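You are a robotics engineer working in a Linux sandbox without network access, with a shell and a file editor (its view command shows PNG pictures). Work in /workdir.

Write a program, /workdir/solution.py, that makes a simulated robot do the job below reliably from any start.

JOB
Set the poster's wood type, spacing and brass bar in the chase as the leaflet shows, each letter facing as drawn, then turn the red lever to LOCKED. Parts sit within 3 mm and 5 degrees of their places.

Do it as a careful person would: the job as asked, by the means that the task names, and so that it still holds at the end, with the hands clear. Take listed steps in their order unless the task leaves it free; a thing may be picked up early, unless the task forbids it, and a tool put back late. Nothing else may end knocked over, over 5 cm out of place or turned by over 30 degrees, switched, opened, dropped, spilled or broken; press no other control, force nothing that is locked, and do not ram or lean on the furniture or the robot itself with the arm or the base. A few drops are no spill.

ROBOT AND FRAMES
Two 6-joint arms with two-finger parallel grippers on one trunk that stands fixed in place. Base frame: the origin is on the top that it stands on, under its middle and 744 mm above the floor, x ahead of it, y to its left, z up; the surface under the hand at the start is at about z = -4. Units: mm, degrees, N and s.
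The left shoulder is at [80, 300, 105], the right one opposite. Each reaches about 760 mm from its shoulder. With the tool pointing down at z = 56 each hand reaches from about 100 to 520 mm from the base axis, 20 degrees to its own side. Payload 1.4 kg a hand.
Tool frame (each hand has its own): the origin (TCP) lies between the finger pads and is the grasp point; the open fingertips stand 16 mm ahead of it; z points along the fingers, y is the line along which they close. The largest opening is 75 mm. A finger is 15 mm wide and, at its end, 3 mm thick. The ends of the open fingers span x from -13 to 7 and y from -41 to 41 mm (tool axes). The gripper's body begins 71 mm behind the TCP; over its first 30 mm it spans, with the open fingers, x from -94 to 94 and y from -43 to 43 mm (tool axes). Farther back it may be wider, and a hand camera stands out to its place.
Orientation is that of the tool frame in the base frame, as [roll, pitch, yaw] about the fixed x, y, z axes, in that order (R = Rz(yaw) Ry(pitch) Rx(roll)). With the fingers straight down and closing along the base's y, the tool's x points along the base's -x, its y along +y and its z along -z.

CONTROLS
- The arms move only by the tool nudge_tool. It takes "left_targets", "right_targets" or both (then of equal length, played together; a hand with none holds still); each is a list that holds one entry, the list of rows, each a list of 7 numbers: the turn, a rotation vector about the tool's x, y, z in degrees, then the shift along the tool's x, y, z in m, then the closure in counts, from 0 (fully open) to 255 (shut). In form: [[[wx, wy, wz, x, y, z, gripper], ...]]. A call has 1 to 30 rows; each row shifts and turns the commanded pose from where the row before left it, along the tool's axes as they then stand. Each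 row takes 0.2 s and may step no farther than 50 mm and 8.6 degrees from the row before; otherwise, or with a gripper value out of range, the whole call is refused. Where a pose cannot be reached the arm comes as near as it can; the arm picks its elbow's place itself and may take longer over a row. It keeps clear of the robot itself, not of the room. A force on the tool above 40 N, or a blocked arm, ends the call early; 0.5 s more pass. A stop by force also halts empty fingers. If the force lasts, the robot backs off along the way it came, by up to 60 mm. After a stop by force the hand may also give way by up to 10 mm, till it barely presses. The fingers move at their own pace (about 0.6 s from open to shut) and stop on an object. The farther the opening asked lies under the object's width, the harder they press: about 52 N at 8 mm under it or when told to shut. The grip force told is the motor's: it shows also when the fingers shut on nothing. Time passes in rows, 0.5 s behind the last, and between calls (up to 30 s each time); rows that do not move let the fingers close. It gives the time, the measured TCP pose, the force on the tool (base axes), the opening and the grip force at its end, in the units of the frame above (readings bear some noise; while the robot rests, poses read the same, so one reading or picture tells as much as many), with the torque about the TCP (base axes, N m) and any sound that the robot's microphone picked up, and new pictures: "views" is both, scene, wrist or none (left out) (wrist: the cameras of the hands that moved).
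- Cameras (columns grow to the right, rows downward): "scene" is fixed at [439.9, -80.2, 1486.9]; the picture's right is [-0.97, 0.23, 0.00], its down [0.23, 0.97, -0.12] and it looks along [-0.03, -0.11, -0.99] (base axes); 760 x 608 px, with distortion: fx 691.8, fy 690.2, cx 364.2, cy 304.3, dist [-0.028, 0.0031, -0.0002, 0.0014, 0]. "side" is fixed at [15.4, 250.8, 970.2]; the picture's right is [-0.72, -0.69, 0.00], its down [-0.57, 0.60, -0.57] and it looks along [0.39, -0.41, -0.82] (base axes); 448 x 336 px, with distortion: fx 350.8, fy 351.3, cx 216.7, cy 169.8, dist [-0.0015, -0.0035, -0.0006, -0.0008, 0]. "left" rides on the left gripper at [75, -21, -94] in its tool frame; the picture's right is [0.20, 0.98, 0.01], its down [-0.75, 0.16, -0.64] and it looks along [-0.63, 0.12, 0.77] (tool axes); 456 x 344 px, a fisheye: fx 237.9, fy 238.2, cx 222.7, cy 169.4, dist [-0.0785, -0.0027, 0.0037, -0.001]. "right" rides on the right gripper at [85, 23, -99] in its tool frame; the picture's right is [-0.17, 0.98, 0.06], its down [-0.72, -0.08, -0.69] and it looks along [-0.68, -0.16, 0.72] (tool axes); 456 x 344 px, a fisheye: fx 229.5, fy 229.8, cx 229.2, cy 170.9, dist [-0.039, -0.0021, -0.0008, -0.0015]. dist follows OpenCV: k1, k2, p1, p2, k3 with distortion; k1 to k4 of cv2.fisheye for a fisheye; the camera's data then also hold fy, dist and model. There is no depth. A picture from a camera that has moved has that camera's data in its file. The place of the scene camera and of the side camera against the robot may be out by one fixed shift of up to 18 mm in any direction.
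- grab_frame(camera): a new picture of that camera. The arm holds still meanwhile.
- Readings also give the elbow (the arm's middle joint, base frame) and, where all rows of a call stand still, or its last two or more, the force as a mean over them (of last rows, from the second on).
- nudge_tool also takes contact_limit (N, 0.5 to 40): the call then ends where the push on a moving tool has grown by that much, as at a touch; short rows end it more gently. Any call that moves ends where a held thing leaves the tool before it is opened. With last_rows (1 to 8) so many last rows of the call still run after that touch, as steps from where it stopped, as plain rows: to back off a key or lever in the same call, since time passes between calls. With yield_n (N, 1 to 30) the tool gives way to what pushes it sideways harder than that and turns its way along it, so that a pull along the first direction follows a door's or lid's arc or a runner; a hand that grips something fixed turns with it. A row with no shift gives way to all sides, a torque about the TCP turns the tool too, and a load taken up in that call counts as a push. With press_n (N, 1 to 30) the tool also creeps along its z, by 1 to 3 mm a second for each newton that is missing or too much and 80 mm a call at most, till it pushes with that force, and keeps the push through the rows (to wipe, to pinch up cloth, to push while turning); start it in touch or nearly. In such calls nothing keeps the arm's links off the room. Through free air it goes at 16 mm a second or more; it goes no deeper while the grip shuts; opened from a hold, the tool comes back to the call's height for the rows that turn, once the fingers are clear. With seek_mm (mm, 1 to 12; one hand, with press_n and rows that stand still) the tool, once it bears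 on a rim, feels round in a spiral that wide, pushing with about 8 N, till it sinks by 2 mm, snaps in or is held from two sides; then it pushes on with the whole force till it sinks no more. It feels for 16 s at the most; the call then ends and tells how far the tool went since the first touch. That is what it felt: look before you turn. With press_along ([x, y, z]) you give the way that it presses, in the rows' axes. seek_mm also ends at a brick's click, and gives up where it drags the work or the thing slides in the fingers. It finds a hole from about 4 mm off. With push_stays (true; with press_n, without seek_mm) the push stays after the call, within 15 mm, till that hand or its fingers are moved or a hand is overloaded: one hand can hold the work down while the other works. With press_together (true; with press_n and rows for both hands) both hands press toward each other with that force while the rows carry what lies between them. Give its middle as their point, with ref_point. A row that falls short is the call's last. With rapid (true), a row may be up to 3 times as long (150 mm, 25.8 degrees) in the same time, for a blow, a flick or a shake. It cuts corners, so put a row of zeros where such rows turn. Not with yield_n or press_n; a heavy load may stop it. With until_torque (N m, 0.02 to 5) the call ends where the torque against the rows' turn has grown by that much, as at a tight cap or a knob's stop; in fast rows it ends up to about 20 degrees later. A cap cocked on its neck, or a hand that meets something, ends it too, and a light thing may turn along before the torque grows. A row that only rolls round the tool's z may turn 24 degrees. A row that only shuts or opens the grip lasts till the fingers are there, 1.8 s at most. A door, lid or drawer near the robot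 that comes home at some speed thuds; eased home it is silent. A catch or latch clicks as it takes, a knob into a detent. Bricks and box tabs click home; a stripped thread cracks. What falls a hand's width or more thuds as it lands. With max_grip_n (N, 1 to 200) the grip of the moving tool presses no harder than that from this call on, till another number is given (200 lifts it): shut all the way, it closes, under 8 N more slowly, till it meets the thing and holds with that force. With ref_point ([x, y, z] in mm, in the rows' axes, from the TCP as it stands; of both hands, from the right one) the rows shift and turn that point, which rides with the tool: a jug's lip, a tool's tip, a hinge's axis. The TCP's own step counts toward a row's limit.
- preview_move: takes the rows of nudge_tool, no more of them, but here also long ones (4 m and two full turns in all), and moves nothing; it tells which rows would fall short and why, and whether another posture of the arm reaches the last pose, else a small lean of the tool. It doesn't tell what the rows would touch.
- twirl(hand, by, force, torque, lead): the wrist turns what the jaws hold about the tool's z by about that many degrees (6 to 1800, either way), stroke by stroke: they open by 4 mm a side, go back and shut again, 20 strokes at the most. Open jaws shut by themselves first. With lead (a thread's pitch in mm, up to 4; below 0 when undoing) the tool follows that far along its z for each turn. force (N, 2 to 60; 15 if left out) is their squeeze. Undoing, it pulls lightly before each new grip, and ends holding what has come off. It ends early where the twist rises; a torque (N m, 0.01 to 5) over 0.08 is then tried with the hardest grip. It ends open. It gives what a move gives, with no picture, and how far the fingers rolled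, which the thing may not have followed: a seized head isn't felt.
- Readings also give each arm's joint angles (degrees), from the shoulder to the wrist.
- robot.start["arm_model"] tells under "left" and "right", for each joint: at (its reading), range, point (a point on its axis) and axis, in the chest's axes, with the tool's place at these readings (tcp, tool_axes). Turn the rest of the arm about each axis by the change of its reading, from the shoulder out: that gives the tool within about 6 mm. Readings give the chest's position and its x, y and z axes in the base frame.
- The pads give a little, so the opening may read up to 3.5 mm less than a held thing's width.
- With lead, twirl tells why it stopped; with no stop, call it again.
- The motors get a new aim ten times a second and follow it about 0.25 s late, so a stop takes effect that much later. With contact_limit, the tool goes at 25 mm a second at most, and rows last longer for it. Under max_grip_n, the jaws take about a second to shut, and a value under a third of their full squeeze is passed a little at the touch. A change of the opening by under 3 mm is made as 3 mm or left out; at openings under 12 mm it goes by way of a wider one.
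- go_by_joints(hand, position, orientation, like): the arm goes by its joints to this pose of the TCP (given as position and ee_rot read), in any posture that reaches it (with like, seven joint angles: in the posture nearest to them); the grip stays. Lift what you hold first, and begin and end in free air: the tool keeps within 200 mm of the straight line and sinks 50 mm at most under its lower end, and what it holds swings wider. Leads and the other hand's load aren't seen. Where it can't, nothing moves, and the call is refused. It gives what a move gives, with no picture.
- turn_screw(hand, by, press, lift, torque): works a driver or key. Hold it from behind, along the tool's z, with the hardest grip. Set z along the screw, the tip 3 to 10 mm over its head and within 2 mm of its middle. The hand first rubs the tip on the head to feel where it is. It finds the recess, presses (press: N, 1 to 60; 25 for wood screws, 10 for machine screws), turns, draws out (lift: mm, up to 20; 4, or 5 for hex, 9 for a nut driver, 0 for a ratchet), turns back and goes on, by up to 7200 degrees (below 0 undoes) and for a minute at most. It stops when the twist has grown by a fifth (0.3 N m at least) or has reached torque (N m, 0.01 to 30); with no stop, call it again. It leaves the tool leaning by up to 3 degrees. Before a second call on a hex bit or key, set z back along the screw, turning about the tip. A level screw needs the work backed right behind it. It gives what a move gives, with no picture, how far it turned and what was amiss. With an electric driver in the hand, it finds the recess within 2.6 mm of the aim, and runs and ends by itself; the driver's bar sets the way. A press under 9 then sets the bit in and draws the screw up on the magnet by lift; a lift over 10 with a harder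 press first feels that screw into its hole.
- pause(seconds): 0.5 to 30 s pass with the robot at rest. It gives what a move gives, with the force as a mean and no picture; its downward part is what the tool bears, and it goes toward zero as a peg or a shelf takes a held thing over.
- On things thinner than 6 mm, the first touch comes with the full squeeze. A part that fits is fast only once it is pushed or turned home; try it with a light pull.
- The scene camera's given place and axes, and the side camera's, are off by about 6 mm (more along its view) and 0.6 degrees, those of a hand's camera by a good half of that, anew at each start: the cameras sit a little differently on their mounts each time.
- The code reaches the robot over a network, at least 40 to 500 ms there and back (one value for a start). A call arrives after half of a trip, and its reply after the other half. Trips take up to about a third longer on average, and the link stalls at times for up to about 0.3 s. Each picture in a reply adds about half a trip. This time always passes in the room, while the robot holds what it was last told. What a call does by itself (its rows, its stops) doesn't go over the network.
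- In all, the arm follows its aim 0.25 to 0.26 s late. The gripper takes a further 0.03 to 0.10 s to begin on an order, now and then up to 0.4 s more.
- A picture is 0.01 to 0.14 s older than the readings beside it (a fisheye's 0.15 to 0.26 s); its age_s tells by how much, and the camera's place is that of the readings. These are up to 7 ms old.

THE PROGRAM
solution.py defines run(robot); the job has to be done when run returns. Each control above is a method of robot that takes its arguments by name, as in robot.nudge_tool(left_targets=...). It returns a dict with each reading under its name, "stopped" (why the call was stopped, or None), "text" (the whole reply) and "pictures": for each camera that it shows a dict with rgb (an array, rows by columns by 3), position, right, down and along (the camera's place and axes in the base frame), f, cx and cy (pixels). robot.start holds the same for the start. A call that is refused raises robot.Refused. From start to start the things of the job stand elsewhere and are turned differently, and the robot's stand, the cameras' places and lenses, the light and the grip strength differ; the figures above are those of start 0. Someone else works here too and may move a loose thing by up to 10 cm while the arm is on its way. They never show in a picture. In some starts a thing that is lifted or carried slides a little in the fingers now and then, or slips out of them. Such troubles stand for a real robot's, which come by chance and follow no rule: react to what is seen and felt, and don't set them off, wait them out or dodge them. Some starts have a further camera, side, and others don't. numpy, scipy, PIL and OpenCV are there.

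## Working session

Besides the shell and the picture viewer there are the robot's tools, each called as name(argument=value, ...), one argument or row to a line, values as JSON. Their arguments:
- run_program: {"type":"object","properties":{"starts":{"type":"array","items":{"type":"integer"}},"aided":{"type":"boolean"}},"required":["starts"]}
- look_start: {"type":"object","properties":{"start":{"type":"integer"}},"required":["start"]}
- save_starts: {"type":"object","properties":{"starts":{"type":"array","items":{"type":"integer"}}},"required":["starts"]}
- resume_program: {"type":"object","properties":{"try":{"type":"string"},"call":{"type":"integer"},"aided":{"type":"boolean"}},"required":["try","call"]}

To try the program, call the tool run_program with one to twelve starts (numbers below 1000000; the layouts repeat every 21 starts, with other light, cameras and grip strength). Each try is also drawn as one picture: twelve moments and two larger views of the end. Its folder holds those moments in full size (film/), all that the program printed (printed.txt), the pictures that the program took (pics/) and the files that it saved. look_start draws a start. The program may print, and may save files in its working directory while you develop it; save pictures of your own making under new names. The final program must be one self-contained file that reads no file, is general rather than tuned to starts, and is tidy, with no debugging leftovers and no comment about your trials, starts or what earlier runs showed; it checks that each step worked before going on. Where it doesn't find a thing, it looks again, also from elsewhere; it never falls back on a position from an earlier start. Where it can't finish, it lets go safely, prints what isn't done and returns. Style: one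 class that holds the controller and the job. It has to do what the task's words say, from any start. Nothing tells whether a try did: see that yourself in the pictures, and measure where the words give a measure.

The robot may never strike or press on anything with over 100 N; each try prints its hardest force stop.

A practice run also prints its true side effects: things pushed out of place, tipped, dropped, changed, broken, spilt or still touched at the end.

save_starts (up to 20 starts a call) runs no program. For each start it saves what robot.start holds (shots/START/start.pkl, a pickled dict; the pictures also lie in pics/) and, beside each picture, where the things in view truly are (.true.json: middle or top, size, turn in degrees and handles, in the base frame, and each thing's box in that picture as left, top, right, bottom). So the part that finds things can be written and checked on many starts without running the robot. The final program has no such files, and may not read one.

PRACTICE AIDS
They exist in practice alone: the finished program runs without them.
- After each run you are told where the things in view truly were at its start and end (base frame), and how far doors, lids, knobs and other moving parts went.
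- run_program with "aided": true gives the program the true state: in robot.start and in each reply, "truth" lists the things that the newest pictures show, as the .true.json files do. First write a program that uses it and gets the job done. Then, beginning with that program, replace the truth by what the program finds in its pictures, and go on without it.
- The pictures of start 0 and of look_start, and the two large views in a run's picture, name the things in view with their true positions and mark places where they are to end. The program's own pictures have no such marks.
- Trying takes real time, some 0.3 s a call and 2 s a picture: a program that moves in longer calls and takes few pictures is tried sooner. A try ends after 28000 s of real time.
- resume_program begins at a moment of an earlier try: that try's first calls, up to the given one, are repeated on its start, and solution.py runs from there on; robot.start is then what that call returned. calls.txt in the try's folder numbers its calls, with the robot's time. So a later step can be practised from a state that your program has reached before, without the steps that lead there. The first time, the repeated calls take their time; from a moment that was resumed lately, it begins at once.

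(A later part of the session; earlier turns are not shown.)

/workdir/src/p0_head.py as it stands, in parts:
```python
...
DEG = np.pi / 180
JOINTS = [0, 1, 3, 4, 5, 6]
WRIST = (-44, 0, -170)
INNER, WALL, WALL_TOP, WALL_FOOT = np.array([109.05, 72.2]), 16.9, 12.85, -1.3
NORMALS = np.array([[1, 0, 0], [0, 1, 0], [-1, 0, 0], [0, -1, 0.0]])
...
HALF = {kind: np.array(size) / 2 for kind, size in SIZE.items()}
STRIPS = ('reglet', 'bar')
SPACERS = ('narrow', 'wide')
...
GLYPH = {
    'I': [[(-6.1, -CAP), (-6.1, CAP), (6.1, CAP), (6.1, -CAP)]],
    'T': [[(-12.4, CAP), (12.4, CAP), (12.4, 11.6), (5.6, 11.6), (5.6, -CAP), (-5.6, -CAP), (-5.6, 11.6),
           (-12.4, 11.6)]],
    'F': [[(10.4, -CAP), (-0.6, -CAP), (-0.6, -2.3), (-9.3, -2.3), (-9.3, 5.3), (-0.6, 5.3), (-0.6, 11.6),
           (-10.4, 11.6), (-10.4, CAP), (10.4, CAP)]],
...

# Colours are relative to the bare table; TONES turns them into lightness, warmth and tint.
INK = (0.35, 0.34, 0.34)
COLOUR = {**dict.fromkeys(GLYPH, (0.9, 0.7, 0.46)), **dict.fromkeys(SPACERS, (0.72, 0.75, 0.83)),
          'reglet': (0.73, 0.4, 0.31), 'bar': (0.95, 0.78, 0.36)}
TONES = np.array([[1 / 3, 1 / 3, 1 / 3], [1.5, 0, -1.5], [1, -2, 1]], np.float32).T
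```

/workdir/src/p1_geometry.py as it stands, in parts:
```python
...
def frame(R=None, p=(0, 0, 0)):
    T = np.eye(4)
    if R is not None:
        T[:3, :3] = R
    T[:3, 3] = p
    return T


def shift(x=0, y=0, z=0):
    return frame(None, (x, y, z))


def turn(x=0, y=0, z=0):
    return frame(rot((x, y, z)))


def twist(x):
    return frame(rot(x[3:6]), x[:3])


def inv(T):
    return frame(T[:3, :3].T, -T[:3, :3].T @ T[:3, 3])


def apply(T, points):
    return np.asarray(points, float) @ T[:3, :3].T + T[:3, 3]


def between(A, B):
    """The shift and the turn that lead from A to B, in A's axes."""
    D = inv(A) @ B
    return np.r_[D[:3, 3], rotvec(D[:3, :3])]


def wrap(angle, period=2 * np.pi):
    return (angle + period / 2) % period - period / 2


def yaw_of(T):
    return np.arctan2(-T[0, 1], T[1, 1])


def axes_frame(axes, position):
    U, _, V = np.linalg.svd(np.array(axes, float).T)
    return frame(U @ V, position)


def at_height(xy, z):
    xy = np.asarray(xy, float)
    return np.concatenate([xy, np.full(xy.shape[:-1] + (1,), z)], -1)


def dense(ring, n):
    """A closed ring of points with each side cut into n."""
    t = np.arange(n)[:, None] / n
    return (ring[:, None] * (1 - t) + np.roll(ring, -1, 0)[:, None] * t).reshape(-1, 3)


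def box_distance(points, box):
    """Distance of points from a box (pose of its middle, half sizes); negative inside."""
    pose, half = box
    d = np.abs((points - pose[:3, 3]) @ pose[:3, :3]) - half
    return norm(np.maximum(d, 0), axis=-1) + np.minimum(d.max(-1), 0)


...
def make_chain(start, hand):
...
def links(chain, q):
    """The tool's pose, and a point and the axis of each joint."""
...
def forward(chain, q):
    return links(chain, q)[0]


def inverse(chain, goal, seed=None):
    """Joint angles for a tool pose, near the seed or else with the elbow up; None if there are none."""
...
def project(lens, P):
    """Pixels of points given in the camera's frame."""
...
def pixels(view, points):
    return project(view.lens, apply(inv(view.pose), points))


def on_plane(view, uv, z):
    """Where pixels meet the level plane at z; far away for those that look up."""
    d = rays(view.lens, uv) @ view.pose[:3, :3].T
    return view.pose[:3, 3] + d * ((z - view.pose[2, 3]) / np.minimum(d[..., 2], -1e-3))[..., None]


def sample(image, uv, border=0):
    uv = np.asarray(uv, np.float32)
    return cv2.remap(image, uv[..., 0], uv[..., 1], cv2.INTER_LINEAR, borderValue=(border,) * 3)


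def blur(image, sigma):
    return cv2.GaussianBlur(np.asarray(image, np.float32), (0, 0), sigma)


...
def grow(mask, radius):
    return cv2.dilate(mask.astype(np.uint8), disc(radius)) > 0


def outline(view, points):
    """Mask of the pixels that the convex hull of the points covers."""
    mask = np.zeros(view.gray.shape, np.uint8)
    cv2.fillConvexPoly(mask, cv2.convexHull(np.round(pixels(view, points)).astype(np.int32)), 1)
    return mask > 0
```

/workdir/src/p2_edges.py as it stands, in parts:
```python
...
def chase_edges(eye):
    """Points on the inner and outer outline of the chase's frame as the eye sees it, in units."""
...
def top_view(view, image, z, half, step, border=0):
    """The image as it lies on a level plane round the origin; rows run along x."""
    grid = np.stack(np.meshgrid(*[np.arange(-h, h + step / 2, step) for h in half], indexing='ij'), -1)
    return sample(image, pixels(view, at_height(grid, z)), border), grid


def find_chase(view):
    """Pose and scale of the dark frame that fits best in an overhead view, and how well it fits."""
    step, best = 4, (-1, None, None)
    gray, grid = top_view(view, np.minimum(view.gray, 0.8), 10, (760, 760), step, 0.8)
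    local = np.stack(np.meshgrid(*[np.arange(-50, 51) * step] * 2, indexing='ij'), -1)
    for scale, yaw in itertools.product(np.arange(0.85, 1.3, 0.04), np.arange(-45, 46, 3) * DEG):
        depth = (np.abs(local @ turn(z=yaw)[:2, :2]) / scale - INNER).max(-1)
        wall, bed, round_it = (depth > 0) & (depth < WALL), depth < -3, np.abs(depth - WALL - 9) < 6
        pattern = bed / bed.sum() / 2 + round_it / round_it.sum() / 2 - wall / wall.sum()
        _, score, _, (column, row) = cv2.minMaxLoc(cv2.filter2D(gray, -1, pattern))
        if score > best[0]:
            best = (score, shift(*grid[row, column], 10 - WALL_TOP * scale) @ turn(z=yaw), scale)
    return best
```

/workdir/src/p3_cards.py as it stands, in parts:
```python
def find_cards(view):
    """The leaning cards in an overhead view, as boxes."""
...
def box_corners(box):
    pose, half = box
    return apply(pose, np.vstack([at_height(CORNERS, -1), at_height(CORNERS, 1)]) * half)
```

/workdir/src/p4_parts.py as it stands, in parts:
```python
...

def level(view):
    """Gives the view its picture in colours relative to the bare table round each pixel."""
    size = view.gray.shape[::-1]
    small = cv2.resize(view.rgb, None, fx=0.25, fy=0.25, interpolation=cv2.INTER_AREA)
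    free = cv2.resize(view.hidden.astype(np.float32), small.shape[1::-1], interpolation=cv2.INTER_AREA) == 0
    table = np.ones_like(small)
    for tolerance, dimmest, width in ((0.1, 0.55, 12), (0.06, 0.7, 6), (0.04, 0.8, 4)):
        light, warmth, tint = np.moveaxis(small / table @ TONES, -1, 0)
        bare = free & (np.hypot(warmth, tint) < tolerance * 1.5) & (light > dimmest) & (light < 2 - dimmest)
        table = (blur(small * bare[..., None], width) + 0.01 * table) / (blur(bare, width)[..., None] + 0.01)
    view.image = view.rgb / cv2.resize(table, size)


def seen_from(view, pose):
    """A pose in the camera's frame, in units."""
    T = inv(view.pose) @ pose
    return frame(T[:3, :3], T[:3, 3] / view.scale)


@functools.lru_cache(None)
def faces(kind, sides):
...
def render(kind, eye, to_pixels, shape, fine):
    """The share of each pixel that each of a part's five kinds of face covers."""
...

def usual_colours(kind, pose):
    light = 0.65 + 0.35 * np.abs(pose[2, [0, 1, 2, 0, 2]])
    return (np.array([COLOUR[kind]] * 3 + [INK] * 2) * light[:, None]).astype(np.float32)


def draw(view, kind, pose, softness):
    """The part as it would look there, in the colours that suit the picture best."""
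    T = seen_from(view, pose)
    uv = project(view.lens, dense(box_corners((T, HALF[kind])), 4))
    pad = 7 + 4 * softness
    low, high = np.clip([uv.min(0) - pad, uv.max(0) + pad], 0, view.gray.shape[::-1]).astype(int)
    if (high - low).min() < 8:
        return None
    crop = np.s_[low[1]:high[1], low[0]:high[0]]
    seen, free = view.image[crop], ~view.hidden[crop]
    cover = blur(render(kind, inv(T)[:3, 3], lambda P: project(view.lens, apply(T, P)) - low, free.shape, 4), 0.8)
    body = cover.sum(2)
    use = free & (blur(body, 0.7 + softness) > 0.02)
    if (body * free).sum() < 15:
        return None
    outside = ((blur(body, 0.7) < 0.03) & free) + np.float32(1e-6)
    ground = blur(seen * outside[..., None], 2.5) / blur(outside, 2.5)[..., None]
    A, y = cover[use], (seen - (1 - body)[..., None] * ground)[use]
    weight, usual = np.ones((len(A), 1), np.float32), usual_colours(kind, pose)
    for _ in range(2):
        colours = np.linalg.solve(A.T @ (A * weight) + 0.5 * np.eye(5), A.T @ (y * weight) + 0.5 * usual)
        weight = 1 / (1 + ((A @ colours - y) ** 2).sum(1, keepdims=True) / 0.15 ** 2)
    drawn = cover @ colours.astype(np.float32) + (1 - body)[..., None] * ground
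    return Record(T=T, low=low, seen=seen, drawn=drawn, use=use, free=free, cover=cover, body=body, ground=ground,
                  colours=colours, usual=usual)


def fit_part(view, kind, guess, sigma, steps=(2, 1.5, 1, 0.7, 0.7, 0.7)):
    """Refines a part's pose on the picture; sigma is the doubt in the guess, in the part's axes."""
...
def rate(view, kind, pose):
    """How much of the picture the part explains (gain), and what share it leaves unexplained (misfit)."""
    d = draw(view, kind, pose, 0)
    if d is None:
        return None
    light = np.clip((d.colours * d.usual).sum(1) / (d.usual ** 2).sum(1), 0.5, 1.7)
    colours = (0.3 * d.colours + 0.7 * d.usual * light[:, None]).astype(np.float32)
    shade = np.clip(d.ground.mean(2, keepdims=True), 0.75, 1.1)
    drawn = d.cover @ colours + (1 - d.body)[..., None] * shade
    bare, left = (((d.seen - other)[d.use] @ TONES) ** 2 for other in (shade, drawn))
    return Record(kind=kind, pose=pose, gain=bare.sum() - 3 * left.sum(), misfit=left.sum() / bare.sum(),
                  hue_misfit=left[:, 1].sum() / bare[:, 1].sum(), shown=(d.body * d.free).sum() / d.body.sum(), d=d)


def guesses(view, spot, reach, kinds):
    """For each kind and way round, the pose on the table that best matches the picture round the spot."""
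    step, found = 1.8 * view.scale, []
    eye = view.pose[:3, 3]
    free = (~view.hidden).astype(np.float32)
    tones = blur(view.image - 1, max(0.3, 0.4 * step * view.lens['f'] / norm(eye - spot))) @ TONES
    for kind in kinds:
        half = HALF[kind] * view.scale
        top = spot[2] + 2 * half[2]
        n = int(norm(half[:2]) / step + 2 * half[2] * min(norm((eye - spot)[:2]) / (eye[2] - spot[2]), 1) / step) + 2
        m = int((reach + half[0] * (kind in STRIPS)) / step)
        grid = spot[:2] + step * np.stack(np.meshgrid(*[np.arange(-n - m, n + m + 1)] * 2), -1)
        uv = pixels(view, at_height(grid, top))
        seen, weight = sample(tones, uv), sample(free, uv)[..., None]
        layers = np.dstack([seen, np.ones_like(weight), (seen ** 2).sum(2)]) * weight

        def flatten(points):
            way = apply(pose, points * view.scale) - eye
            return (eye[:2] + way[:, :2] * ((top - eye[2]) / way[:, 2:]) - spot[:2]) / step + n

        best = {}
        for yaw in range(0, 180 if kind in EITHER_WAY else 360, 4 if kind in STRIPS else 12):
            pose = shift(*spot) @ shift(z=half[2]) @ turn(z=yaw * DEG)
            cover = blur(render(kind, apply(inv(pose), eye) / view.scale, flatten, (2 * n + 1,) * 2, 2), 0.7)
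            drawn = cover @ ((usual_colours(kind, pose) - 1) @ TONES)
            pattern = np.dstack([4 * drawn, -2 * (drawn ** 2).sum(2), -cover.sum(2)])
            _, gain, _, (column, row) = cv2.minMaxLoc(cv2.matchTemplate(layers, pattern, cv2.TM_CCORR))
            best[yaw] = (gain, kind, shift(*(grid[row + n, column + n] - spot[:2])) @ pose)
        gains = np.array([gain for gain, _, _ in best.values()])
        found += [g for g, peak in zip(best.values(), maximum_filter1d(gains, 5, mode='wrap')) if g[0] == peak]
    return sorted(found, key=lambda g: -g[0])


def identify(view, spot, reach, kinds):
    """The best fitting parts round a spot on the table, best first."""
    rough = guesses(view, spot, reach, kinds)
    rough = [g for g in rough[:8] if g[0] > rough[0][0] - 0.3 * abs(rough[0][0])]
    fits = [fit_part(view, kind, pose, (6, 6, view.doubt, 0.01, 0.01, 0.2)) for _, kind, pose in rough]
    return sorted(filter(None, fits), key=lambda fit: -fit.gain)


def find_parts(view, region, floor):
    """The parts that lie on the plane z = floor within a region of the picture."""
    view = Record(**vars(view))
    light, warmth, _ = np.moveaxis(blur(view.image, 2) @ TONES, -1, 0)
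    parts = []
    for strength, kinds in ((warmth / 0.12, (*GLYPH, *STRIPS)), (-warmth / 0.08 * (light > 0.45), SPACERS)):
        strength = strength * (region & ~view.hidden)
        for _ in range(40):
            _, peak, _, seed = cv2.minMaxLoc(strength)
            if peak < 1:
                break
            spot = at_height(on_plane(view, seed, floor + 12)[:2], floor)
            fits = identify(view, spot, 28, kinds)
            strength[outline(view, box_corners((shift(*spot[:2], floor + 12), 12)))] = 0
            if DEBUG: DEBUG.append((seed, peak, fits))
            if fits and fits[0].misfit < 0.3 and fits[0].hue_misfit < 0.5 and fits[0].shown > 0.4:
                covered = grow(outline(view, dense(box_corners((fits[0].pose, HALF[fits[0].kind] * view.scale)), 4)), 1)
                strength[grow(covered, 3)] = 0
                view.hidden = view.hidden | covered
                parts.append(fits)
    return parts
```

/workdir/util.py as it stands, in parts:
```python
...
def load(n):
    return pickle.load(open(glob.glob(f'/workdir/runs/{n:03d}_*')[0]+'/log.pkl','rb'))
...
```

View /workdir/v/a.png

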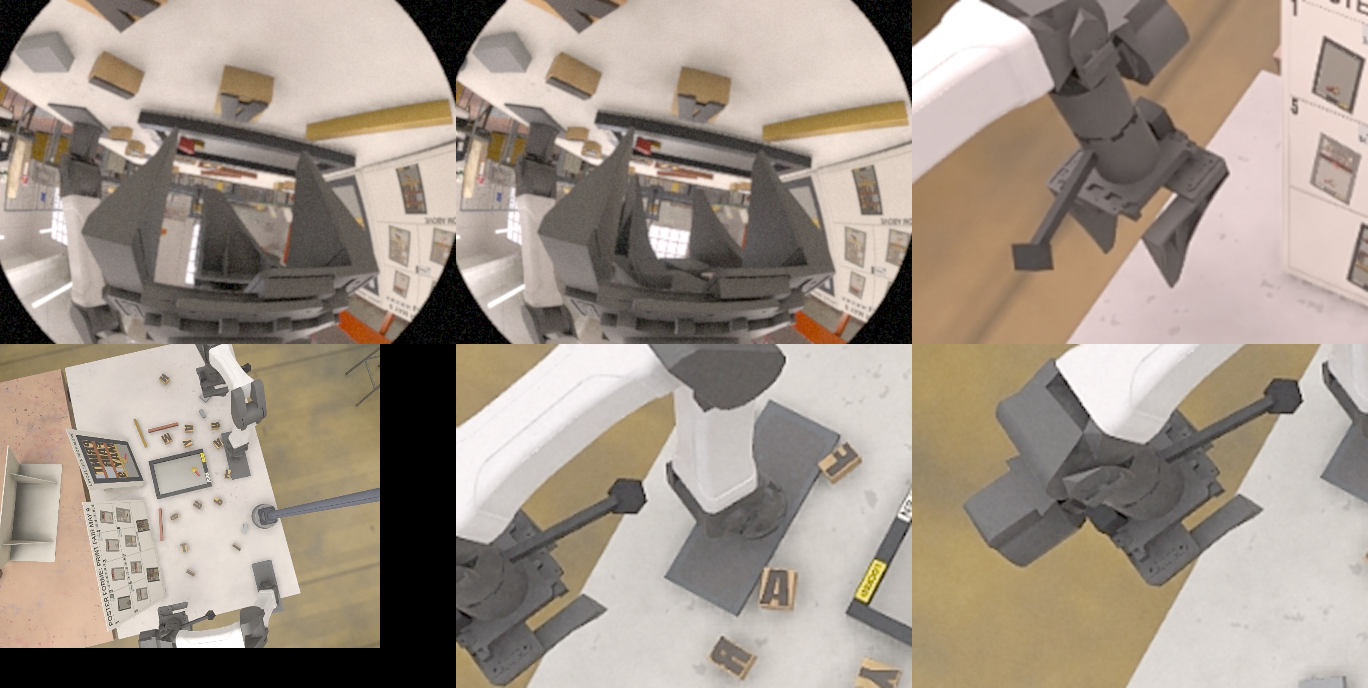

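```bash
cd /workdir && python3 - <<'E'
import re
p='src/p0_head.py'; s=open(p).read()
i=s.index('# Colours are relative')
s=s[:i]+'''# Colours are relative to the bare table; TONES turns them into lightness, warmth and tint.
INK = (0.4, 0.38, 0.36)
COLOUR = {**dict.fromkeys(GLYPH, (1.02, 0.85, 0.6)), **dict.fromkeys(SPACERS, (0.9, 0.93, 0.99)),
          'reglet': (0.76, 0.48, 0.37), 'bar': (1.0, 0.79, 0.37)}
METALS = SPACERS + ('bar',)
TONES = np.array([[1 / 3, 1 / 3, 1 / 3], [1.5, 0, -1.5], [1, -2, 1]], np.float32).T
STEEL_TONES = TONES * np.array([0.7, 2.5, 0.7], np.float32)

# The forme from the far wall to the lever; each line from the robot's right to its left.
FORME = [('P', 'R', 'I', 'N', 'T', 'narrow'), ('reglet',), ('F', 'A', 'I', 'R', 'wide'), ('reglet',),
         ('M', 'A', 'Y', 'narrow', '9'), ('bar',)]
SHORT = 13
BED = 2.6
PIVOT, LEVER_REACH, LEVER_TOP, LEVER_WIDTH = np.array([-65.2, 0]), (7, 35.5), 18.3, 6.8
OPEN, LOCKED = 120 * DEG, 240 * DEG

# The hand, in the tool's frame (mm). A finger: z, x of its back edge, its thickness.
FINGER = np.array([(15.5, -3, 2.5), (0, -16, 4.6), (-13, -28, 6.8), (-43, -56, 19.5), (-71, -70, 24)])
FINGER_FRONT = 7.3
PAD = np.array([0, 0, 10])
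WIDEST = 75
SLACK = np.array([0.3, 0.5, 0.5, 0.3, 0.3, 0.3]) * DEG
PLAY = 0.17 * DEG
FOLDED = np.array([0, 12, 92, 76, 90, 0]) * DEG
HOVER = 42


'''
open(p,'w').write(s)
p='src/p4_parts.py'; s=open(p).read()
s=s.replace('''def usual_colours(kind, pose):
    light = 0.65 + 0.35 * np.abs(pose[2, [0, 1, 2, 0, 2]])
''','''def usual_colours(kind, pose, gleam=1):
    light = 0.55 + (gleam - 0.55) * np.abs(pose[2, [0, 1, 2, 2, 2]])
''')
s=s.replace('''    bare, left = (((d.seen - other)[d.use] @ TONES) ** 2 for other in (shade, drawn))
''','''    tones = STEEL_TONES if kind in SPACERS else TONES
    bare, left = (((d.seen - other)[d.use] @ tones) ** 2 for other in (shade, drawn))
''')
s=s.replace('''    tones = blur(view.image - 1, max(0.3, 0.4 * step * view.lens['f'] / norm(eye - spot))) @ TONES
''','''    image = blur(view.image - 1, max(0.3, 0.4 * step * view.lens['f'] / norm(eye - spot)))
''').replace('''        half = HALF[kind] * view.scale
        top =''','''        half, tones = HALF[kind] * view.scale, STEEL_TONES if kind in SPACERS else TONES
        top =''').replace("sample(tones, uv), sample","sample(image, uv) @ tones, sample")
a=s.index("        best = {}\n        for yaw"); b=s.index("    return sorted(found, key")
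s=s[:a]+'''        best = []
        for yaw in range(0, 180 if kind in EITHER_WAY else 360, 4 if kind in STRIPS else 12):
            pose = shift(*spot) @ shift(z=half[2]) @ turn(z=yaw * DEG)
            cover = blur(render(kind, apply(inv(pose), eye) / view.scale, flatten, (2 * n + 1,) * 2, 2), 0.7)
            body, gains = cover.sum(2), []
            for gleam in (0.65, 0.9, 1.2) if kind in METALS else (1,):
                drawn = cover @ (usual_colours(kind, pose, gleam) - 1) - (0.4 * blur(body, 3) * (1 - body))[..., None]
                drawn = drawn @ tones
                pattern = np.dstack([4 * drawn, -2 * (drawn ** 2).sum(2), -body])
                gains.append(cv2.matchTemplate(layers, pattern, cv2.TM_CCORR))
            _, gain, _, (column, row) = cv2.minMaxLoc(np.max(gains, 0))
            best.append((gain, kind, shift(*(grid[row + n, column + n] - spot[:2])) @ pose))
        peaks = maximum_filter1d([gain for gain, _, _ in best], 5, mode='wrap')
        found += [guess for guess, peak in zip(best, peaks) if guess[0] == peak]
'''+s[b:]
a=s.index("def find_parts")
s=s[:a]+'''def box_outline(view, box):
    """Mask of the pixels whose rays meet a box, and how far off they meet it."""
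    pose, half = box
    depth = np.full(view.gray.shape, np.inf, np.float32)
    uv = pixels(view, dense(box_corners(box)[[0, 1, 2, 3, 0, 4, 5, 6, 7, 4]], 8))
    low, high = np.clip([uv.min(0) - 2, uv.max(0) + 3], 0, depth.shape[::-1]).astype(int)
    crop = np.s_[low[1]:high[1], low[0]:high[0]]
    T = inv(pose) @ view.pose
    ray = view.rays[crop] @ T[:3, :3].T + 1e-9
    a, b = (-half - T[:3, 3]) / ray, (half - T[:3, 3]) / ray
    near, far = np.minimum(a, b).max(-1), np.maximum(a, b).min(-1)
    depth[crop] = np.where((near < far) & (far > 0), near, np.inf)
    return np.isfinite(depth), depth


def screened(view, others, own=None):
    """The view with other things hidden, except where they lie behind the box own."""
    mine = np.inf if own is None else box_outline(view, own)[1]
    covered = np.zeros_like(view.hidden)
    for box in others:
        covered |= box_outline(view, box)[1] < mine
    return Record(**{**vars(view), 'hidden': view.hidden | grow(covered, 1)})


def plausible(fit):
    return fit is not None and fit.shown > 0.3 and fit.misfit < 0.3 and fit.hue_misfit < 0.5


def find_parts(view, region, floor):
    """The parts that lie on the plane z = floor within a region of the picture."""
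    light, warmth, _ = np.moveaxis(blur(view.image, 2) @ TONES, -1, 0)
    parts = []
    for strength, kinds in ((warmth / 0.12, (*GLYPH, *STRIPS)), (-warmth / 0.06 * (light > 0.45), SPACERS)):
        strength = strength * (region & ~grow(view.hidden, 3))
        for _ in range(40):
            _, peak, _, seed = cv2.minMaxLoc(strength)
            if peak < 1:
                break
            spot = on_plane(view, seed, floor + 12)
            strength[grow(box_outline(view, (shift(*spot), 12))[0], 1)] = 0
            fits = identify(view, at_height(spot[:2], floor), 28, kinds)
            if DEBUG: DEBUG.append((seed, peak, fits))
            if fits and plausible(fits[0]):
                fits[0].rivals = {fit.kind for fit in fits if fit.gain > 0.8 * fits[0].gain}
                parts.append(fits[0])
                view = screened(view, [(fits[0].pose, HALF[fits[0].kind] * view.scale)])
                strength[grow(view.hidden, 3)] = 0
    return parts


'''
s=s.replace("@functools.lru_cache(None)","@functools.lru_cache(maxsize=None)")
open(p,'w').write(s)
p='src/p1_geometry.py'; s=open(p).read()
s=s[:s.index("def outline(view")]
open(p,'w').write(s)
p='src/p2_edges.py'; s=open(p).read()
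s=s.replace('''def find_chase(view):
    """Pose and scale of the dark frame that fits best in an overhead view, and how well it fits."""
    step, best = 4, (-1, None, None)
    gray, grid = top_view(view, np.minimum(view.gray, 0.8), 10, (760, 760), step, 0.8)
''','''def find_chase(view, span, swing):
    """The camera's rough pose, in units, against the dark frame that fits best round the origin."""
    step, best = 4, (-1, None, None)
    gray = np.where(view.hidden, 0.6, np.minimum(view.gray, 0.8)).astype(np.float32)
    gray, grid = top_view(view, gray, 10, (span + 160,) * 2, step, 0.6)
    within = (np.abs(grid).max(-1) <= span).astype(np.uint8)
''').replace("np.arange(-45, 46, 3)","np.arange(-swing, swing + 1, 3)").replace("cv2.filter2D(gray, -1, pattern))","cv2.filter2D(gray, -1, pattern), within)").replace('''    return best
''','''    return rescaled(inv(best[1]) @ view.pose, 1 / best[2])


def finger_edges(_eye):
    """Points on the outline of the fully open fingers as the hand's camera sees it."""
    lines = [((7.27, 1.98, 13.7), (7.29, 6.67, -12.77), np.linspace(0.08, 0.92, 10), (0, 1, 0)),
             ((7.29, 6.67, -12.77), (7.36, 18.79, -42), np.linspace(0.08, 0.85, 12), (0, 1, 0)),
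             ((-1.9, -0.78, 15.53), (-15.61, -0.76, 0.39), np.linspace(0.25, 0.8, 4), (0, -1, 0)),
             ((-15.61, -0.76, 0.39), (-56.81, 2, -45), np.linspace(0.05, 0.9, 16), (0, -1, 0)),
             ((7.27, 0, 13.7), (7.27, 1.98, 13.7), (0.3, 0.5), (0, 0, 1))]
    one = np.array([(a + t * np.subtract(b, a) + (0, WIDEST / 2, 0), np.subtract(b, a) / 10, outward)
                    for a, b, shares, outward in lines for t in shares])
    return np.concatenate([one, one * (1, -1, 1)]).transpose(1, 0, 2)


def finger_points(opening):
    """Points on the surface of each finger."""
    z = np.array([15.5, 12, 8, 4, 0, -4, -8, -13, -20, -30, -43, -57, -71])
    back, thick = (np.interp(-z, -FINGER[:, 0], FINGER[:, k]) for k in (1, 2))
    one = np.array([(x, opening / 2 + y, z[i]) for i in range(len(z))
                    for x in np.linspace(back[i], FINGER_FRONT, 4) for y in (0, thick[i])])
    return np.array([one, one * (1, -1, 1)])
''')
open(p,'w').write(s)
p='src/p1_geometry.py'; s=open(p).read()
s=s.replace('''def apply(T''','''def rescaled(T, factor):
    return frame(T[:3, :3], T[:3, 3] * factor)


def apply(T''')
open(p,'w').write(s)
p='src/p4_parts.py'; s=open(p).read()
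a=s.index("def seen_from"); b=s.index("@functools")
s=s[:a]+s[b:]
s=s.replace("T = seen_from(view, pose)","T = rescaled(inv(view.pose) @ pose, 1 / view.scale)")
a=s.index("def level"); b=s.index("@functools")
s=s[:a]+'''def make_view(picture, pose, scale, doubt):
    """A picture with its camera's pose; doubt is how far heights in it may be out."""
    rgb = picture['rgb'].astype(np.float32)
    grid = np.stack(np.meshgrid(np.arange(rgb.shape[1]), np.arange(rgb.shape[0])), -1)
    rim = (norm(grid - (picture['cx'], picture['cy']), axis=-1) > 0.96 * picture['f']) & (picture['model'] == 'fisheye')
    return Record(lens=picture, pose=pose, scale=scale, doubt=doubt, rgb=rgb, gray=rgb.mean(2), hidden=rim,
                  rays=rays(picture, grid))


def level(view, table):
    """Makes the view's colours relative to the bare table, which is the lighter half of the given pixels."""
    colours = view.rgb[table]
    low, high = np.percentile(colours.sum(1), (55, 90))
    rgb = view.rgb / np.median(colours[(colours.sum(1) >= low) & (colours.sum(1) <= high)], 0)
    small = cv2.resize(rgb, None, fx=0.25, fy=0.25, interpolation=cv2.INTER_AREA)
    free = cv2.resize(view.hidden.astype(np.float32), small.shape[1::-1], interpolation=cv2.INTER_AREA) == 0
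    white = np.ones_like(small)
    for tolerance, dimmest, width in ((0.15, 0.55, 12), (0.09, 0.7, 6), (0.06, 0.8, 4)):
        light, warmth, tint = np.moveaxis(small / white @ TONES, -1, 0)
        bare = free & (np.hypot(warmth, tint) < tolerance) & (light > dimmest) & (light < 2 - dimmest)
        white = (blur(small * bare[..., None], width) + 0.01 * white) / (blur(bare, width)[..., None] + 0.01)
    view.gray, view.image = rgb.mean(2), rgb / cv2.resize(white, rgb.shape[1::-1])


'''+s[b:]
open(p,'w').write(s)
E
cat > src/p5_class.py <<'E'
class Typesetter:
    """Drives both arms and does the job. Poses are in the chase's frame: origin in the middle of its bed, x to
    its far wall, z up. A step that goes wrong raises RuntimeError and is tried again from what is then seen."""

    def __init__(self, robot):
        self.robot = robot
        self.reading = robot.start
        self.scale = 1.0
        self.scene = None
        self.table = np.zeros((0, 2), np.float32)
        self.cards = []
        self.loose = []
        self.slots = []
        self.locked = False
        self.random = np.random.default_rng(0)
        self.arms = [self.new_arm(hand) for hand in ('left', 'right')]

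    # ---------------------------------------------------------------- arms

    def new_arm(self, hand):
        picture = self.reading['pictures'][hand]
        camera = axes_frame([picture[k] for k in ('right', 'down', 'along')], picture['position'])
        arm = Record(hand=hand, chain=make_chain(self.reading, hand), opening=WIDEST, load=None, parked=False,
                     errors=np.zeros(15), base=np.eye(4), fix=np.eye(4), sense=0.0, q=None, sightings=[], mounts=[])
        self.read(arm)
        self.forget_aim(arm)
        arm.given_mount = arm.mount = inv(arm.aim) @ camera
        return arm

    def read(self, arm):
        R = Rotation.from_euler('xyz', self.reading[arm.hand + '_ee_rot'], degrees=True).as_matrix()
        joints = np.radians(self.reading[arm.hand + '_joint angles'])[JOINTS]
        q = inverse(arm.chain, frame(R, self.reading[arm.hand + '_position']), joints)
        q = joints if q is None else q
        if arm.q is not None:
            arm.sense = np.clip(arm.sense + (q[0] - arm.q[0]) / PLAY, -1, 1)
        arm.q, arm.width = q, self.reading[arm.hand + '_gripper_width']

    @staticmethod
    def forget_aim(arm):
        arm.aim, arm.goal, arm.lead, arm.bias = forward(arm.chain, arm.q), arm.q, np.zeros(6), np.zeros(6)

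    @staticmethod
    def corrections(arm, errors, sense):
        """Where the arm truly stands, and what to add to its joint readings."""
        foot = shift(*arm.chain.point[0])
        return arm.base @ foot @ twist(errors[:6]) @ inv(foot), np.r_[sense * (errors[6] - PLAY), errors[7:12]]

    def posture(self, arm, q):
        """The true pose of the tool and the joints' places at these readings."""
        stand, offsets = self.corrections(arm, arm.errors, arm.sense)
        tool, joints, _ = links(arm.chain, q + offsets)
        return arm.fix @ stand @ tool, apply(arm.fix @ stand, joints)

    def tool(self, arm):
        return self.posture(arm, arm.q)[0]

    def solve(self, arm, tool, seed=None, margin=4 * DEG):
        """The readings at which the tool truly has that pose, or None."""
        stand, offsets = self.corrections(arm, arm.errors, arm.sense)
        q = inverse(arm.chain, inv(arm.fix @ stand) @ tool, seed)
        if q is None:
            return None
        q, (low, high) = q - offsets, arm.chain.range.T
        return q if (q > low + margin).all() and (q < high - margin).all() else None

    @staticmethod
    def rows(arm, poses):
        closure = int(np.clip(round(255 * (1 - arm.opening / WIDEST)), 0, 255))
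        steps = [between(a, b) for a, b in zip([arm.aim] + poses, poses)]
        return {arm.hand + '_targets': [[(step[3:] / DEG).tolist() + (step[:3] / 1000).tolist() + [closure]
                                         for step in steps]]}

    def follow(self, arm, path, touching=False, views='none'):
        """Sends the arm through joint positions, one row each, aiming ahead by what the joints' friction takes."""
        poses = []
        for q in path:
            arm.lead, arm.goal = np.clip(arm.lead + 10 * (q - arm.goal), -SLACK, SLACK), q
            last, pose = (poses or [arm.aim])[-1], forward(arm.chain, q + arm.lead + arm.bias)
            step = between(last, pose)
            n = int(max(norm(step[:3]) / 45, norm(step[3:]) / (8.3 * DEG))) + 1
            poses += [last @ twist(step * k / n) for k in range(1, n)] + [pose]
        while poses:
            batch, poses = poses[:30], poses[30:]
            self.reading = self.robot.nudge_tool(**self.rows(arm, batch), views='none' if poses else views)
            arm.aim = batch[-1]
            self.read(arm)
            if self.reading['stopped']:
                self.forget_aim(arm)
                raise RuntimeError(self.reading['stopped'])
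        miss = arm.goal - arm.q
        if not touching:
            if np.abs(miss).max() > 6 * DEG:
                self.forget_aim(arm)
                raise RuntimeError(f'the {arm.hand} arm fell short')
            arm.bias, arm.goal = arm.bias + miss, arm.q

    def grip(self, arm, opening):
        arm.opening = opening
        self.follow(arm, [arm.goal] * 3, touching=True)

    def relax(self, arm):
        """Takes the push off whatever the hand bears on."""
        arm.goal, arm.lead = arm.q, np.zeros(6)
        self.follow(arm, [arm.q], touching=True)

    def line(self, arm, *tools, pace=8, touching=False):
        """Moves the tool straight from pose to pose, by pace mm a row."""
        path = [arm.goal]
        for tool in tools:
            start = self.posture(arm, path[-1])[0]
            way = between(start, tool)
            n = int(max(norm(way[:3]), 120 * norm(way[3:])) / pace) + 1
            for k in range(1, n + 1):
                path.append(self.solve(arm, start @ twist(way * k / n), path[-1], margin=0.5 * DEG))
                if path[-1] is None:
                    raise RuntimeError(f'a pose is out of the {arm.hand} arm\'s reach')
        self.follow(arm, path[1:], touching)

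    def settle(self, arm, tool, within=1.0):
        """Moves the tool to a pose in free air and corrects until it is there."""
        for _ in range(5):
            self.line(arm, tool)
            miss = between(tool, self.tool(arm))
            if norm(miss[:3]) < within and norm(miss[3:]) < 0.6 * DEG * within:
                return

    # ----------------------------------------------------------- clearance

    def box(self, part):
        return part.pose, HALF[part.kind] * self.scale

    def parts(self, but=None):
        return [part for part in self.loose + [slot.part for slot in self.slots] if part and part is not but]

    def walls(self):
        boxes = []
        for side, normal in enumerate(NORMALS):
            away, length = np.roll(INNER, side)
            middle = (normal * (away + WALL / 2) + (0, 0, WALL_TOP / 2 - 1)) * self.scale
            half = np.array([WALL / 2, length + WALL, WALL_TOP / 2 + 1]) * self.scale
            boxes.append((shift(*middle) @ turn(z=side * 90 * DEG), half))
        return boxes

    def stands(self):
        """The robot's own fixed pieces: the low ones and the tall ones."""
        feet = [self.posture(arm, arm.q)[1][0, :2] for arm in self.arms]
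        heading = turn(z=np.arctan2(*(feet[0] - feet[1])[::-1]) - np.pi / 2)
        *feet, middle = [shift(*foot, -BED * self.scale) @ heading for foot in feet + [np.mean(feet, 0)]]
        low = [(foot, np.array([37, 101, 5])) for foot in feet]
        tall = [(middle, np.array([24, 24, 1000]))]
        for spoke in (turn(z=k * 45 * DEG) for k in range(4)):
            low.append((middle @ spoke, np.array([53, 22, 20])))
            tall += [(pose @ spoke, np.array([36, 15, 120])) for pose in feet + [middle]]
        return low, tall

    def low_things(self, but=None):
        return self.walls() + self.stands()[0] + [self.box(part) for part in self.parts(but)]

    def tall_things(self):
        return self.stands()[1] + [(pose @ shift(70), half + (70, 0, 0)) for pose, half in self.cards]

    def room(self, arm, q, things):
        """How far the arm with its load stays from tall things and from itself, and how low it comes."""
        tool, joints = self.posture(arm, q)
        camera, wrist = arm.mount[:3, 3], np.array(WRIST) + (0, 0, 30)
        hand = [(finger_points(WIDEST)[:, 1::2].reshape(-1, 3), 0), (np.linspace(camera, wrist, 6), 8), ([camera], 18),
                (list(itertools.product((-78, -44, -10), (-42, 0, 42), (-86,))), 17), ([wrist + (0, 0, 20)], 35)]
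        if arm.load:
            hand.append((dense(box_corners((arm.load.seat, HALF[arm.load.kind] * self.scale)), 5), 0))
        balls = [(apply(tool, points), radius) for points, radius in hand]
        in_hand = sum(len(points) for points, _ in balls)
        balls += [(np.linspace(joints[2], joints[3], 6), 40), (joints[4:], 40)]
        points = np.vstack([points for points, _ in balls])
        radii = np.concatenate([[radius] * len(points) for points, radius in balls])
        upper_arm = np.linspace(joints[1], joints[2], 12)
        own = norm(points[:in_hand, None] - upper_arm, axis=-1).min(1) - radii[:in_hand] - 38
        return min(own.min(), *((box_distance(points, box) - radii).min() for box in things)), (points[:, 2] - radii).min()

    def arc(self, arm, stops):
        """A path through joint positions on which the tool rides a little higher than at the stops."""
        path = []
        for a, b in zip(stops, stops[1:]):
            start, end = (forward(arm.chain, q)[:3, 3] for q in (a, b))
            n = int(max(norm(b - a) / (7 * DEG), norm(end - start) / 30)) + 1
            for t in np.arange(1, n) / n:
                q = a + (b - a) * t
                tool, points, axes = links(arm.chain, q)
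                rise = np.cross(axes, tool[:3, 3] - points)[:, 2] * (0, 1, 1, 0, 0, 0)
                height = start[2] + (end[2] - start[2]) * t + min(12, 6 * n * min(t, 1 - t))
                path.append(q + rise * max(height - tool[2, 3], 0) / (rise @ rise))
            path.append(b)
        return path

    def route(self, arm, goal, margin=20):
        """A clear path to the goal: direct, or by way of folded postures."""
        things = self.tall_things()
        ends = np.min([self.room(arm, q, things) for q in (arm.q, goal)], 0)
        need = np.minimum(ends - (1, 3), (margin, HOVER - 5))
        swing = np.array([1, 0, 0, 0, 0, 1])
        here, there = FOLDED + swing * arm.q, FOLDED + swing * goal
        detours = ([here + (there - here) * t + self.random.uniform(-1, 1, 6) * (0.5, 0.3, 0.3, 0.15, 0.3, 1)
                    for t in np.sort(self.random.uniform(size=1 + k % 2))] for k in range(300))
        for vias in itertools.chain([[], [there], [here], [here, there]], detours):
            path = self.arc(arm, [arm.q, *(np.clip(via, *(arm.chain.range + (0.1, -0.1)).T) for via in vias), goal])
            if all((self.room(arm, q, things) >= need).all() for q in path):
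                return path
        raise RuntimeError(f'no clear way for the {arm.hand} arm')

    def travel(self, arm, tool, margin=20):
        """Takes the tool over the table to a pose, with the other arm out of the way."""
        for other in self.arms:
            if other is not arm and not other.parked:
                self.park(other)
        arm.fix, arm.parked = np.eye(4), False
        goal = self.solve(arm, tool, margin=DEG)
        if goal is None:
            raise RuntimeError(f'a pose is out of the {arm.hand} arm\'s reach')
        self.follow(arm, self.route(arm, goal, margin))

    def park(self, arm, swing=120):
        """Swings the folded arm outward, off the table."""
        goal = FOLDED - (swing * DEG, 0, 0, 0, 0, 0)
        arm.fix = np.eye(4)
        if self.scene is None:
            self.follow(arm, self.arc(arm, [arm.q, np.r_[arm.q[0], goal[1:]], goal]))
        else:
            self.follow(arm, self.route(arm, goal))
        arm.parked = True

    # ------------------------------------------------------------- looking

    def look(self, arm):
        """A picture from the hand's camera with the hand itself, the robot's stands and the cards masked."""
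        self.follow(arm, [arm.goal] * 2, views='wrist')
        camera = self.tool(arm) @ turn(*arm.errors[12:]) @ arm.mount
        view = make_view(self.reading['pictures'][arm.hand], camera, self.scale, 3)
        hand = np.zeros(view.gray.shape, np.uint8)
        for finger in finger_points(arm.width):
            uv = project(view.lens, apply(inv(arm.mount), finger))
            cv2.fillConvexPoly(hand, cv2.convexHull(uv[:64].round().astype(np.int32)), 1)
            cv2.fillConvexPoly(hand, cv2.convexHull(uv[56:].round().astype(np.int32)), 1)
        body = (self.tool(arm) @ shift(-40, 0, -110), np.array([58, 70, 48]))
        view.hidden |= grow(hand, 2 if arm.mounts else 12)
        low, tall = self.stands()
        view = screened(view, [body] + self.cards + tall)
        spots = on_plane(view, np.indices(hand.shape).T[..., ::-1].transpose(1, 0, 2), 0)
        level(view, ~view.hidden & (norm(spots - camera[:3, 3], axis=-1) < 450))
        return view

    def sight_chase(self, arm, view):
        """Corrects the arm's pose by the chase's frame in the picture; tells whether that worked."""
        held = [(self.tool(arm) @ arm.load.seat, HALF[arm.load.kind] * self.scale + 3)] if arm.load else []
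        clear = screened(view, [self.box(part) for part in self.parts()] + held)
        if len(arm.sightings) < 3:
            fit = fit_edges(clear, find_chase(clear, 90, 15), chase_edges, [20] * 3 + [0.08] * 3, (20, 12, 8, 4, 3, 2))
        else:
            fit = fit_edges(clear, rescaled(view.pose, 1 / self.scale), chase_edges, [3] * 3 + [0.01] * 3, (10, 5, 3, 2))
        if fit.hits < 60 or fit.share < 0.6:
            return False
        spread = np.linalg.inv(fit.info + 1e-6 * np.eye(6)) + np.diag(np.square([0.4] * 3 + [0.12 * DEG] * 3))
        arm.sightings.append((arm.q, arm.sense, fit.pose, np.linalg.cholesky(np.linalg.inv(spread)).T))
        camera = rescaled(fit.pose, self.scale)
        arm.fix, view.pose = camera @ inv(view.pose) @ arm.fix, camera
        return True

    def calibrate(self, arm, scale_doubt):
        """Fits the arm's stand, joint errors and camera, and the work's scale, to its sightings of the chase."""
        sigma = np.r_[20, 20, 15, np.array([0.7, 0.7, 3, 0.1, 1.5, 1.5, 2.5, 2.5, 2.5, 0.3, 0.3, 0.3]) * DEG, scale_doubt]

        def misses(x):
            errors, scale = x[:-1] * sigma[:-1], self.scale + x[-1] * sigma[-1]
            rows = [x]
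            for q, sense, seen, weight in arm.sightings:
                stand, offsets = self.corrections(arm, errors, sense)
                camera = stand @ forward(arm.chain, q + offsets) @ turn(*errors[12:]) @ arm.mount
                miss = weight @ between(seen, rescaled(camera, 1 / scale))
                rows.append(miss / (1 + miss @ miss / 16) ** 0.25)
            return np.concatenate(rows)

        x = least_squares(misses, np.r_[arm.errors, 0] / sigma, method='lm', ftol=1e-5).x * sigma
        arm.errors, arm.fix = x[:-1], np.eye(4)
        self.scale += x[-1]

    def viewpoints(self, arm, count):
        """Safe poses, as unlike as can be, from which the hand's camera sees much of the chase."""
        things, lens, found = self.tall_things(), self.robot.start['pictures'][arm.hand], []
        outline = chase_edges(np.array([0, 0, 200]))[0] * self.scale
        for _ in range(20000):
            q = self.random.uniform((-60, -15, 20, 40, 65, -100), (90, 75, 120, 84, 115, 100)) * DEG
            tool = self.posture(arm, q)[0]
            camera = tool @ arm.mount
            if tool[2, 2] > -0.8 or not 140 < camera[2, 3] < 250 or norm(camera[:2, 3]) > 260:
                continue
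            uv = project(lens, apply(inv(camera), outline)) - (lens['cx'], lens['cy'])
            sight = np.mean((norm(uv, axis=1) < 200) & (uv[:, 1] > -150) & (uv[:, 1] < 25))
            if sight > 0.5 and (np.array(self.room(arm, q, things)) > (45, 70)).all():
                found.append((sight - norm(camera[:3, 3]) / 600, q))
        if not found:
            raise RuntimeError(f'the {arm.hand} hand cannot see the chase')
        pool = np.array([q for _, q in sorted(found, key=lambda f: -f[0])[:max(30, len(found) // 2)]])
        chosen = [pool[0]]
        while len(chosen) < count:
            apart = norm((pool[:, None] - chosen) * (2, 1, 1, 1, 1, 0.5), axis=-1).min(1)
            chosen.append(pool[apart.argmax()])
        return [self.posture(arm, q)[0] for q in chosen]

    def learn_arm(self, arm, scale_doubt):
        """Finds where the hand's camera sits against the fingers, and the arm against the chase."""
        for tool in self.viewpoints(arm, 12):
            if len(arm.sightings) == 7:
                break
            try:
                self.travel(arm, tool, margin=40)
            except RuntimeError:
                continue
            view = self.look(arm)
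            whole = Record(**{**vars(view), 'hidden': np.zeros_like(view.hidden)})
            fit = fit_edges(whole, arm.given_mount, finger_edges, [3] * 3 + [0.006] * 3, (14, 10, 7, 5, 3, 2, 2))
            if fit.share > 0.6:
                arm.mounts.append(between(arm.given_mount, fit.pose))
                arm.mount = arm.given_mount @ twist(np.median(arm.mounts, 0))
            if self.sight_chase(arm, view):
                self.calibrate(arm, scale_doubt if len(arm.sightings) > 3 else 1e-5)
        if len(arm.sightings) < 3:
            raise RuntimeError(f'the {arm.hand} hand\'s camera does not find the chase')

    def overhead(self, pose):
        view = make_view(self.robot.grab_frame(camera='scene')['pictures']['scene'], pose, self.scale, 0.5)
        level(view, box_outline(view, (np.eye(4), np.array([200, 400, 1])))[0])
        return view

    def find_workplace(self):
        """Finds the chase and the cards from above, with the arms swung out of the picture."""
        picture = self.robot.start['pictures']['scene']
        camera = axes_frame([picture[k] for k in ('right', 'down', 'along')], picture['position'])
        for swing in (120, 90, 140):
            for arm in self.arms:
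                self.park(arm, swing)
            view = self.overhead(shift(-330) @ camera)
            fit = fit_edges(view, find_chase(view, 500, 45), chase_edges, (20, 20, 40, 0.005, 0.005, 0.05), (6, 4, 3, 2, 2))
            if fit.share > 0.65:
                break
        else:
            raise RuntimeError('the chase is not in sight')
        self.scene, self.scale = fit.pose, camera[2, 3] / fit.pose[2, 3]
        view.pose = rescaled(self.scene, self.scale)
        self.cards = find_cards(view)
        for arm in self.arms:
            arm.base = view.pose @ inv(camera)
        self.arms.sort(key=lambda arm: norm(self.posture(arm, arm.q)[1][0]))
        for arm, scale_doubt in zip(self.arms, (0.02, 0.002)):
            self.learn_arm(arm, scale_doubt)

    def take_in(self, view, near=None):
        """Brings the list of loose parts up to date with a picture, all of it or within a box."""
        spots = on_plane(view, np.indices(view.gray.shape).T[..., ::-1].transpose(1, 0, 2), 8)
        region = self.on_table(spots) > 15
        if near:
            region &= box_distance(spots, near) < 0
        inside = (np.abs(spots[..., :2]) < INNER * self.scale).all(-1)
        lever = (shift(*PIVOT * self.scale) @ turn(z=OPEN) @ shift(11 * self.scale), np.array([29, 19, 19]) * self.scale)
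        known = self.walls() + [lever] + [self.box(slot.part) for slot in self.slots if slot.part]
        fixed = screened(view, known + self.stands()[0]).hidden
        view, kept = screened(view, known), []
        for part in self.loose:
            shape = box_outline(view, self.box(part))[0]
            if (shape & region & ~view.hidden).sum() <= (0.05 if near else 0.7) * shape.sum():
                kept.append(part)
                continue
            fit = fit_part(view, part.kind, part.pose, (6, 6, view.doubt, 0.01, 0.01, 0.1))
            if plausible(fit) and fit.misfit < 0.2:
                part.pose = fit.pose if near else part.pose
                kept.append(part)
            elif (shape & ~view.hidden).sum() < 0.7 * shape.sum():
                kept.append(part)
        for area, floor in ((region & ~inside & ~fixed, -BED * self.scale), (region & inside, 0)):
            for fit in find_parts(screened(view, [self.box(part) for part in kept]), area, floor):
                kept = [part for part in kept if box_distance(fit.pose[:3, 3], self.box(part)) > 3]
                kept.append(Record(kind=fit.kind, pose=fit.pose, rivals=fit.rivals, failed=[]))
        self.loose = kept

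    def on_table(self, points):
        """How far points lie within the table's outline."""
        side = np.roll(self.table, -1, 0) - self.table
        inward = np.c_[-side[:, 1], side[:, 0]] / norm(side, axis=1)[:, None]
        return (points[..., :2] @ inward.T - (self.table * inward).sum(1)).min(-1)

    def survey(self, swing=120):
        """Looks over the whole table from above."""
        robot = []
        for arm in sorted(self.arms, key=lambda arm: arm.parked):
            self.park(arm, swing)
            tool, joints = self.posture(arm, arm.q)
            robot += [(shift(*point), np.full(3, 36)) for point in dense(np.vstack([joints[1:], tool[:3, 3]]), 5)[:-4]]
        view = self.overhead(rescaled(self.scene, self.scale))
        if not len(self.table):
            self.cards = find_cards(view)
        view = screened(view, self.cards + robot + self.stands()[1])
        bare = (norm(blur(view.image - 1, 1) @ TONES, axis=-1) < 0.2) & ~view.hidden
        _, labels, sizes, _ = cv2.connectedComponentsWithStats((~grow(~bare, 3)).astype(np.uint8))
        top = on_plane(view, np.argwhere(labels == 1 + sizes[1:, -1].argmax())[:, ::-1], 0)[:, :2]
        self.table = cv2.convexHull(np.vstack([self.table, top]).astype(np.float32))[:, 0]
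        self.take_in(view)

E
cat > src/p9_tail.py <<'E'

def run(robot):
    Typesetter(robot).run()
E
cat > dev.py <<'E'


# ===================== development hooks (not part of the final program)
import pickle, time, traceback
DEBUG = None
np.set_printoptions(suppress=True, linewidth=200, precision=2)
LOG = open('log.txt', 'w'); VIEWS = []; CALLS = []
def say(*a): print(len(CALLS), *a, file=LOG, flush=True)
def P(T): return '(%.1f %.1f %.1f y%.1f t%.1f)' % (*T[:3, 3], yaw_of(T) / DEG, np.arccos(min(abs(T[2, 2]), 1)) / DEG)
class Tap:
    def __init__(s, r): s.r = r; s.start = r.start; s.Refused = r.Refused; s.t = 0
    def __getattr__(s, n):
        def f(**k):
            t = time.time(); out = getattr(s.r, n)(**k); s.t += time.time() - t
            CALLS.append((n, k, out)); return out
        return f
def snapshot(s):
    return pickle.dumps({k: v for k, v in vars(s).items() if k not in ('robot', 'reading')})
_fe = fit_edges
def fit_edges(view, camera, edges, sigma, reaches):
    f = _fe(view, camera, edges, sigma, reaches); d = between(camera, f.pose)
    say('   edges', edges.__name__, f.hits, '%.2f' % f.share, d[:3], d[3:] / DEG); return f
class Dev(Typesetter):
    def follow(s, arm, path, touching=False, views='none'):
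        g = path[-1]
        try: super().follow(arm, path, touching, views)
        finally: say('      mv', arm.hand[0], len(path), 'T' if touching else '', P(s.tool(arm)), s.tool(arm)[:3, 3] - s.posture(arm, g)[0][:3, 3], 'dq', (arm.q - g) / DEG, 'bias', arm.bias / DEG, 'w', arm.width, s.reading[arm.hand + '_ft_force'], s.reading['stopped'] or '', *[l for l in s.reading['text'].split('\n') if not l.startswith(('left_', 'right_', 'chest', 't:', 'left joints', 'right joints', 'truth'))])
    def look(s, arm):
        v = super().look(arm); VIEWS.append((len(CALLS), arm.hand, snapshot(s))); say('  look', len(VIEWS) - 1, arm.hand); return v
    def overhead(s, pose):
        v = super().overhead(pose); VIEWS.append((len(CALLS), 'scene', snapshot(s))); say('  look', len(VIEWS) - 1, 'scene'); return v
    def calibrate(s, arm, d):
        super().calibrate(arm, d); say('  cal', arm.hand, len(arm.sightings), arm.errors[:3], arm.errors[3:] / DEG, '%.4f' % s.scale)
    def take_in(s, view, *a, **k):
        old = list(s.loose); r = super().take_in(view, *a, **k)
        say('  take_in', len(s.loose), 'gone', *[p.kind + P(p.pose) for p in old if not any(p is o for o in s.loose)], 'new', *[p.kind + P(p.pose) for p in s.loose if not any(p is o for o in old)]); return r
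def run(robot):
    t = time.time(); tap = Tap(robot); d = Dev(tap)
    try: job(d)
    except Exception: say(traceback.format_exc()); print(traceback.format_exc()[-600:])
    say('time %.0f in calls %.0f sim %s' % (time.time() - t, tap.t, d.reading['t']))
    for n, k, out in CALLS:
        for p in out.get('pictures', {}).values(): p['rgb'] = cv2.imencode('.png', p['rgb'])[1]
    pickle.dump((robot.start, CALLS, VIEWS), open('log.pkl', 'wb'))
def job(d): d.run()
E
cat > x1.py <<'E'
def job(d):
    d.find_workplace(); d.survey()
    for arm in d.arms:
        n=0
        for p in list(d.loose):
            foot=d.posture(arm,arm.q)[1][0]; az=np.arctan2(*(p.pose[:3,3]-foot)[1::-1])
            yaw=az+wrap(yaw_of(p.pose)-az,np.pi); T=shift(*p.pose[:2,3],62)@turn(z=yaw)@turn(y=np.pi); q=d.solve(arm,T)
            if q is None or d.room(arm,q,d.tall_things())[0]<15 or (n>3 and p.kind in GLYPH): continue
            say('PART',p.kind,P(p.pose)); d.travel(arm,T); d.settle(arm,T); d.look(arm); n+=1
        r=d.reading; r=d.robot.go_by_joints(hand=arm.hand,position=[float(x) for x in r[arm.hand+'_position']],orientation=[float(x) for x in r[arm.hand+'_ee_rot']])
        say('GO',r['t']-d.reading['t'],np.subtract(r[arm.hand+'_position'],d.reading[arm.hand+'_position'])); d.forget_aim(arm); d.reading=r; d.read(arm); d.park(arm); d.park(arm,100)
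E
cat > build.sh <<'E'
#!/bin/bash
cd /workdir; cat src/p*.py dev.py "$@" > solution.py; python3 -m py_compile solution.py
E
chmod +x build.sh; ./build.sh x1.py
```

```text
(no output)
```

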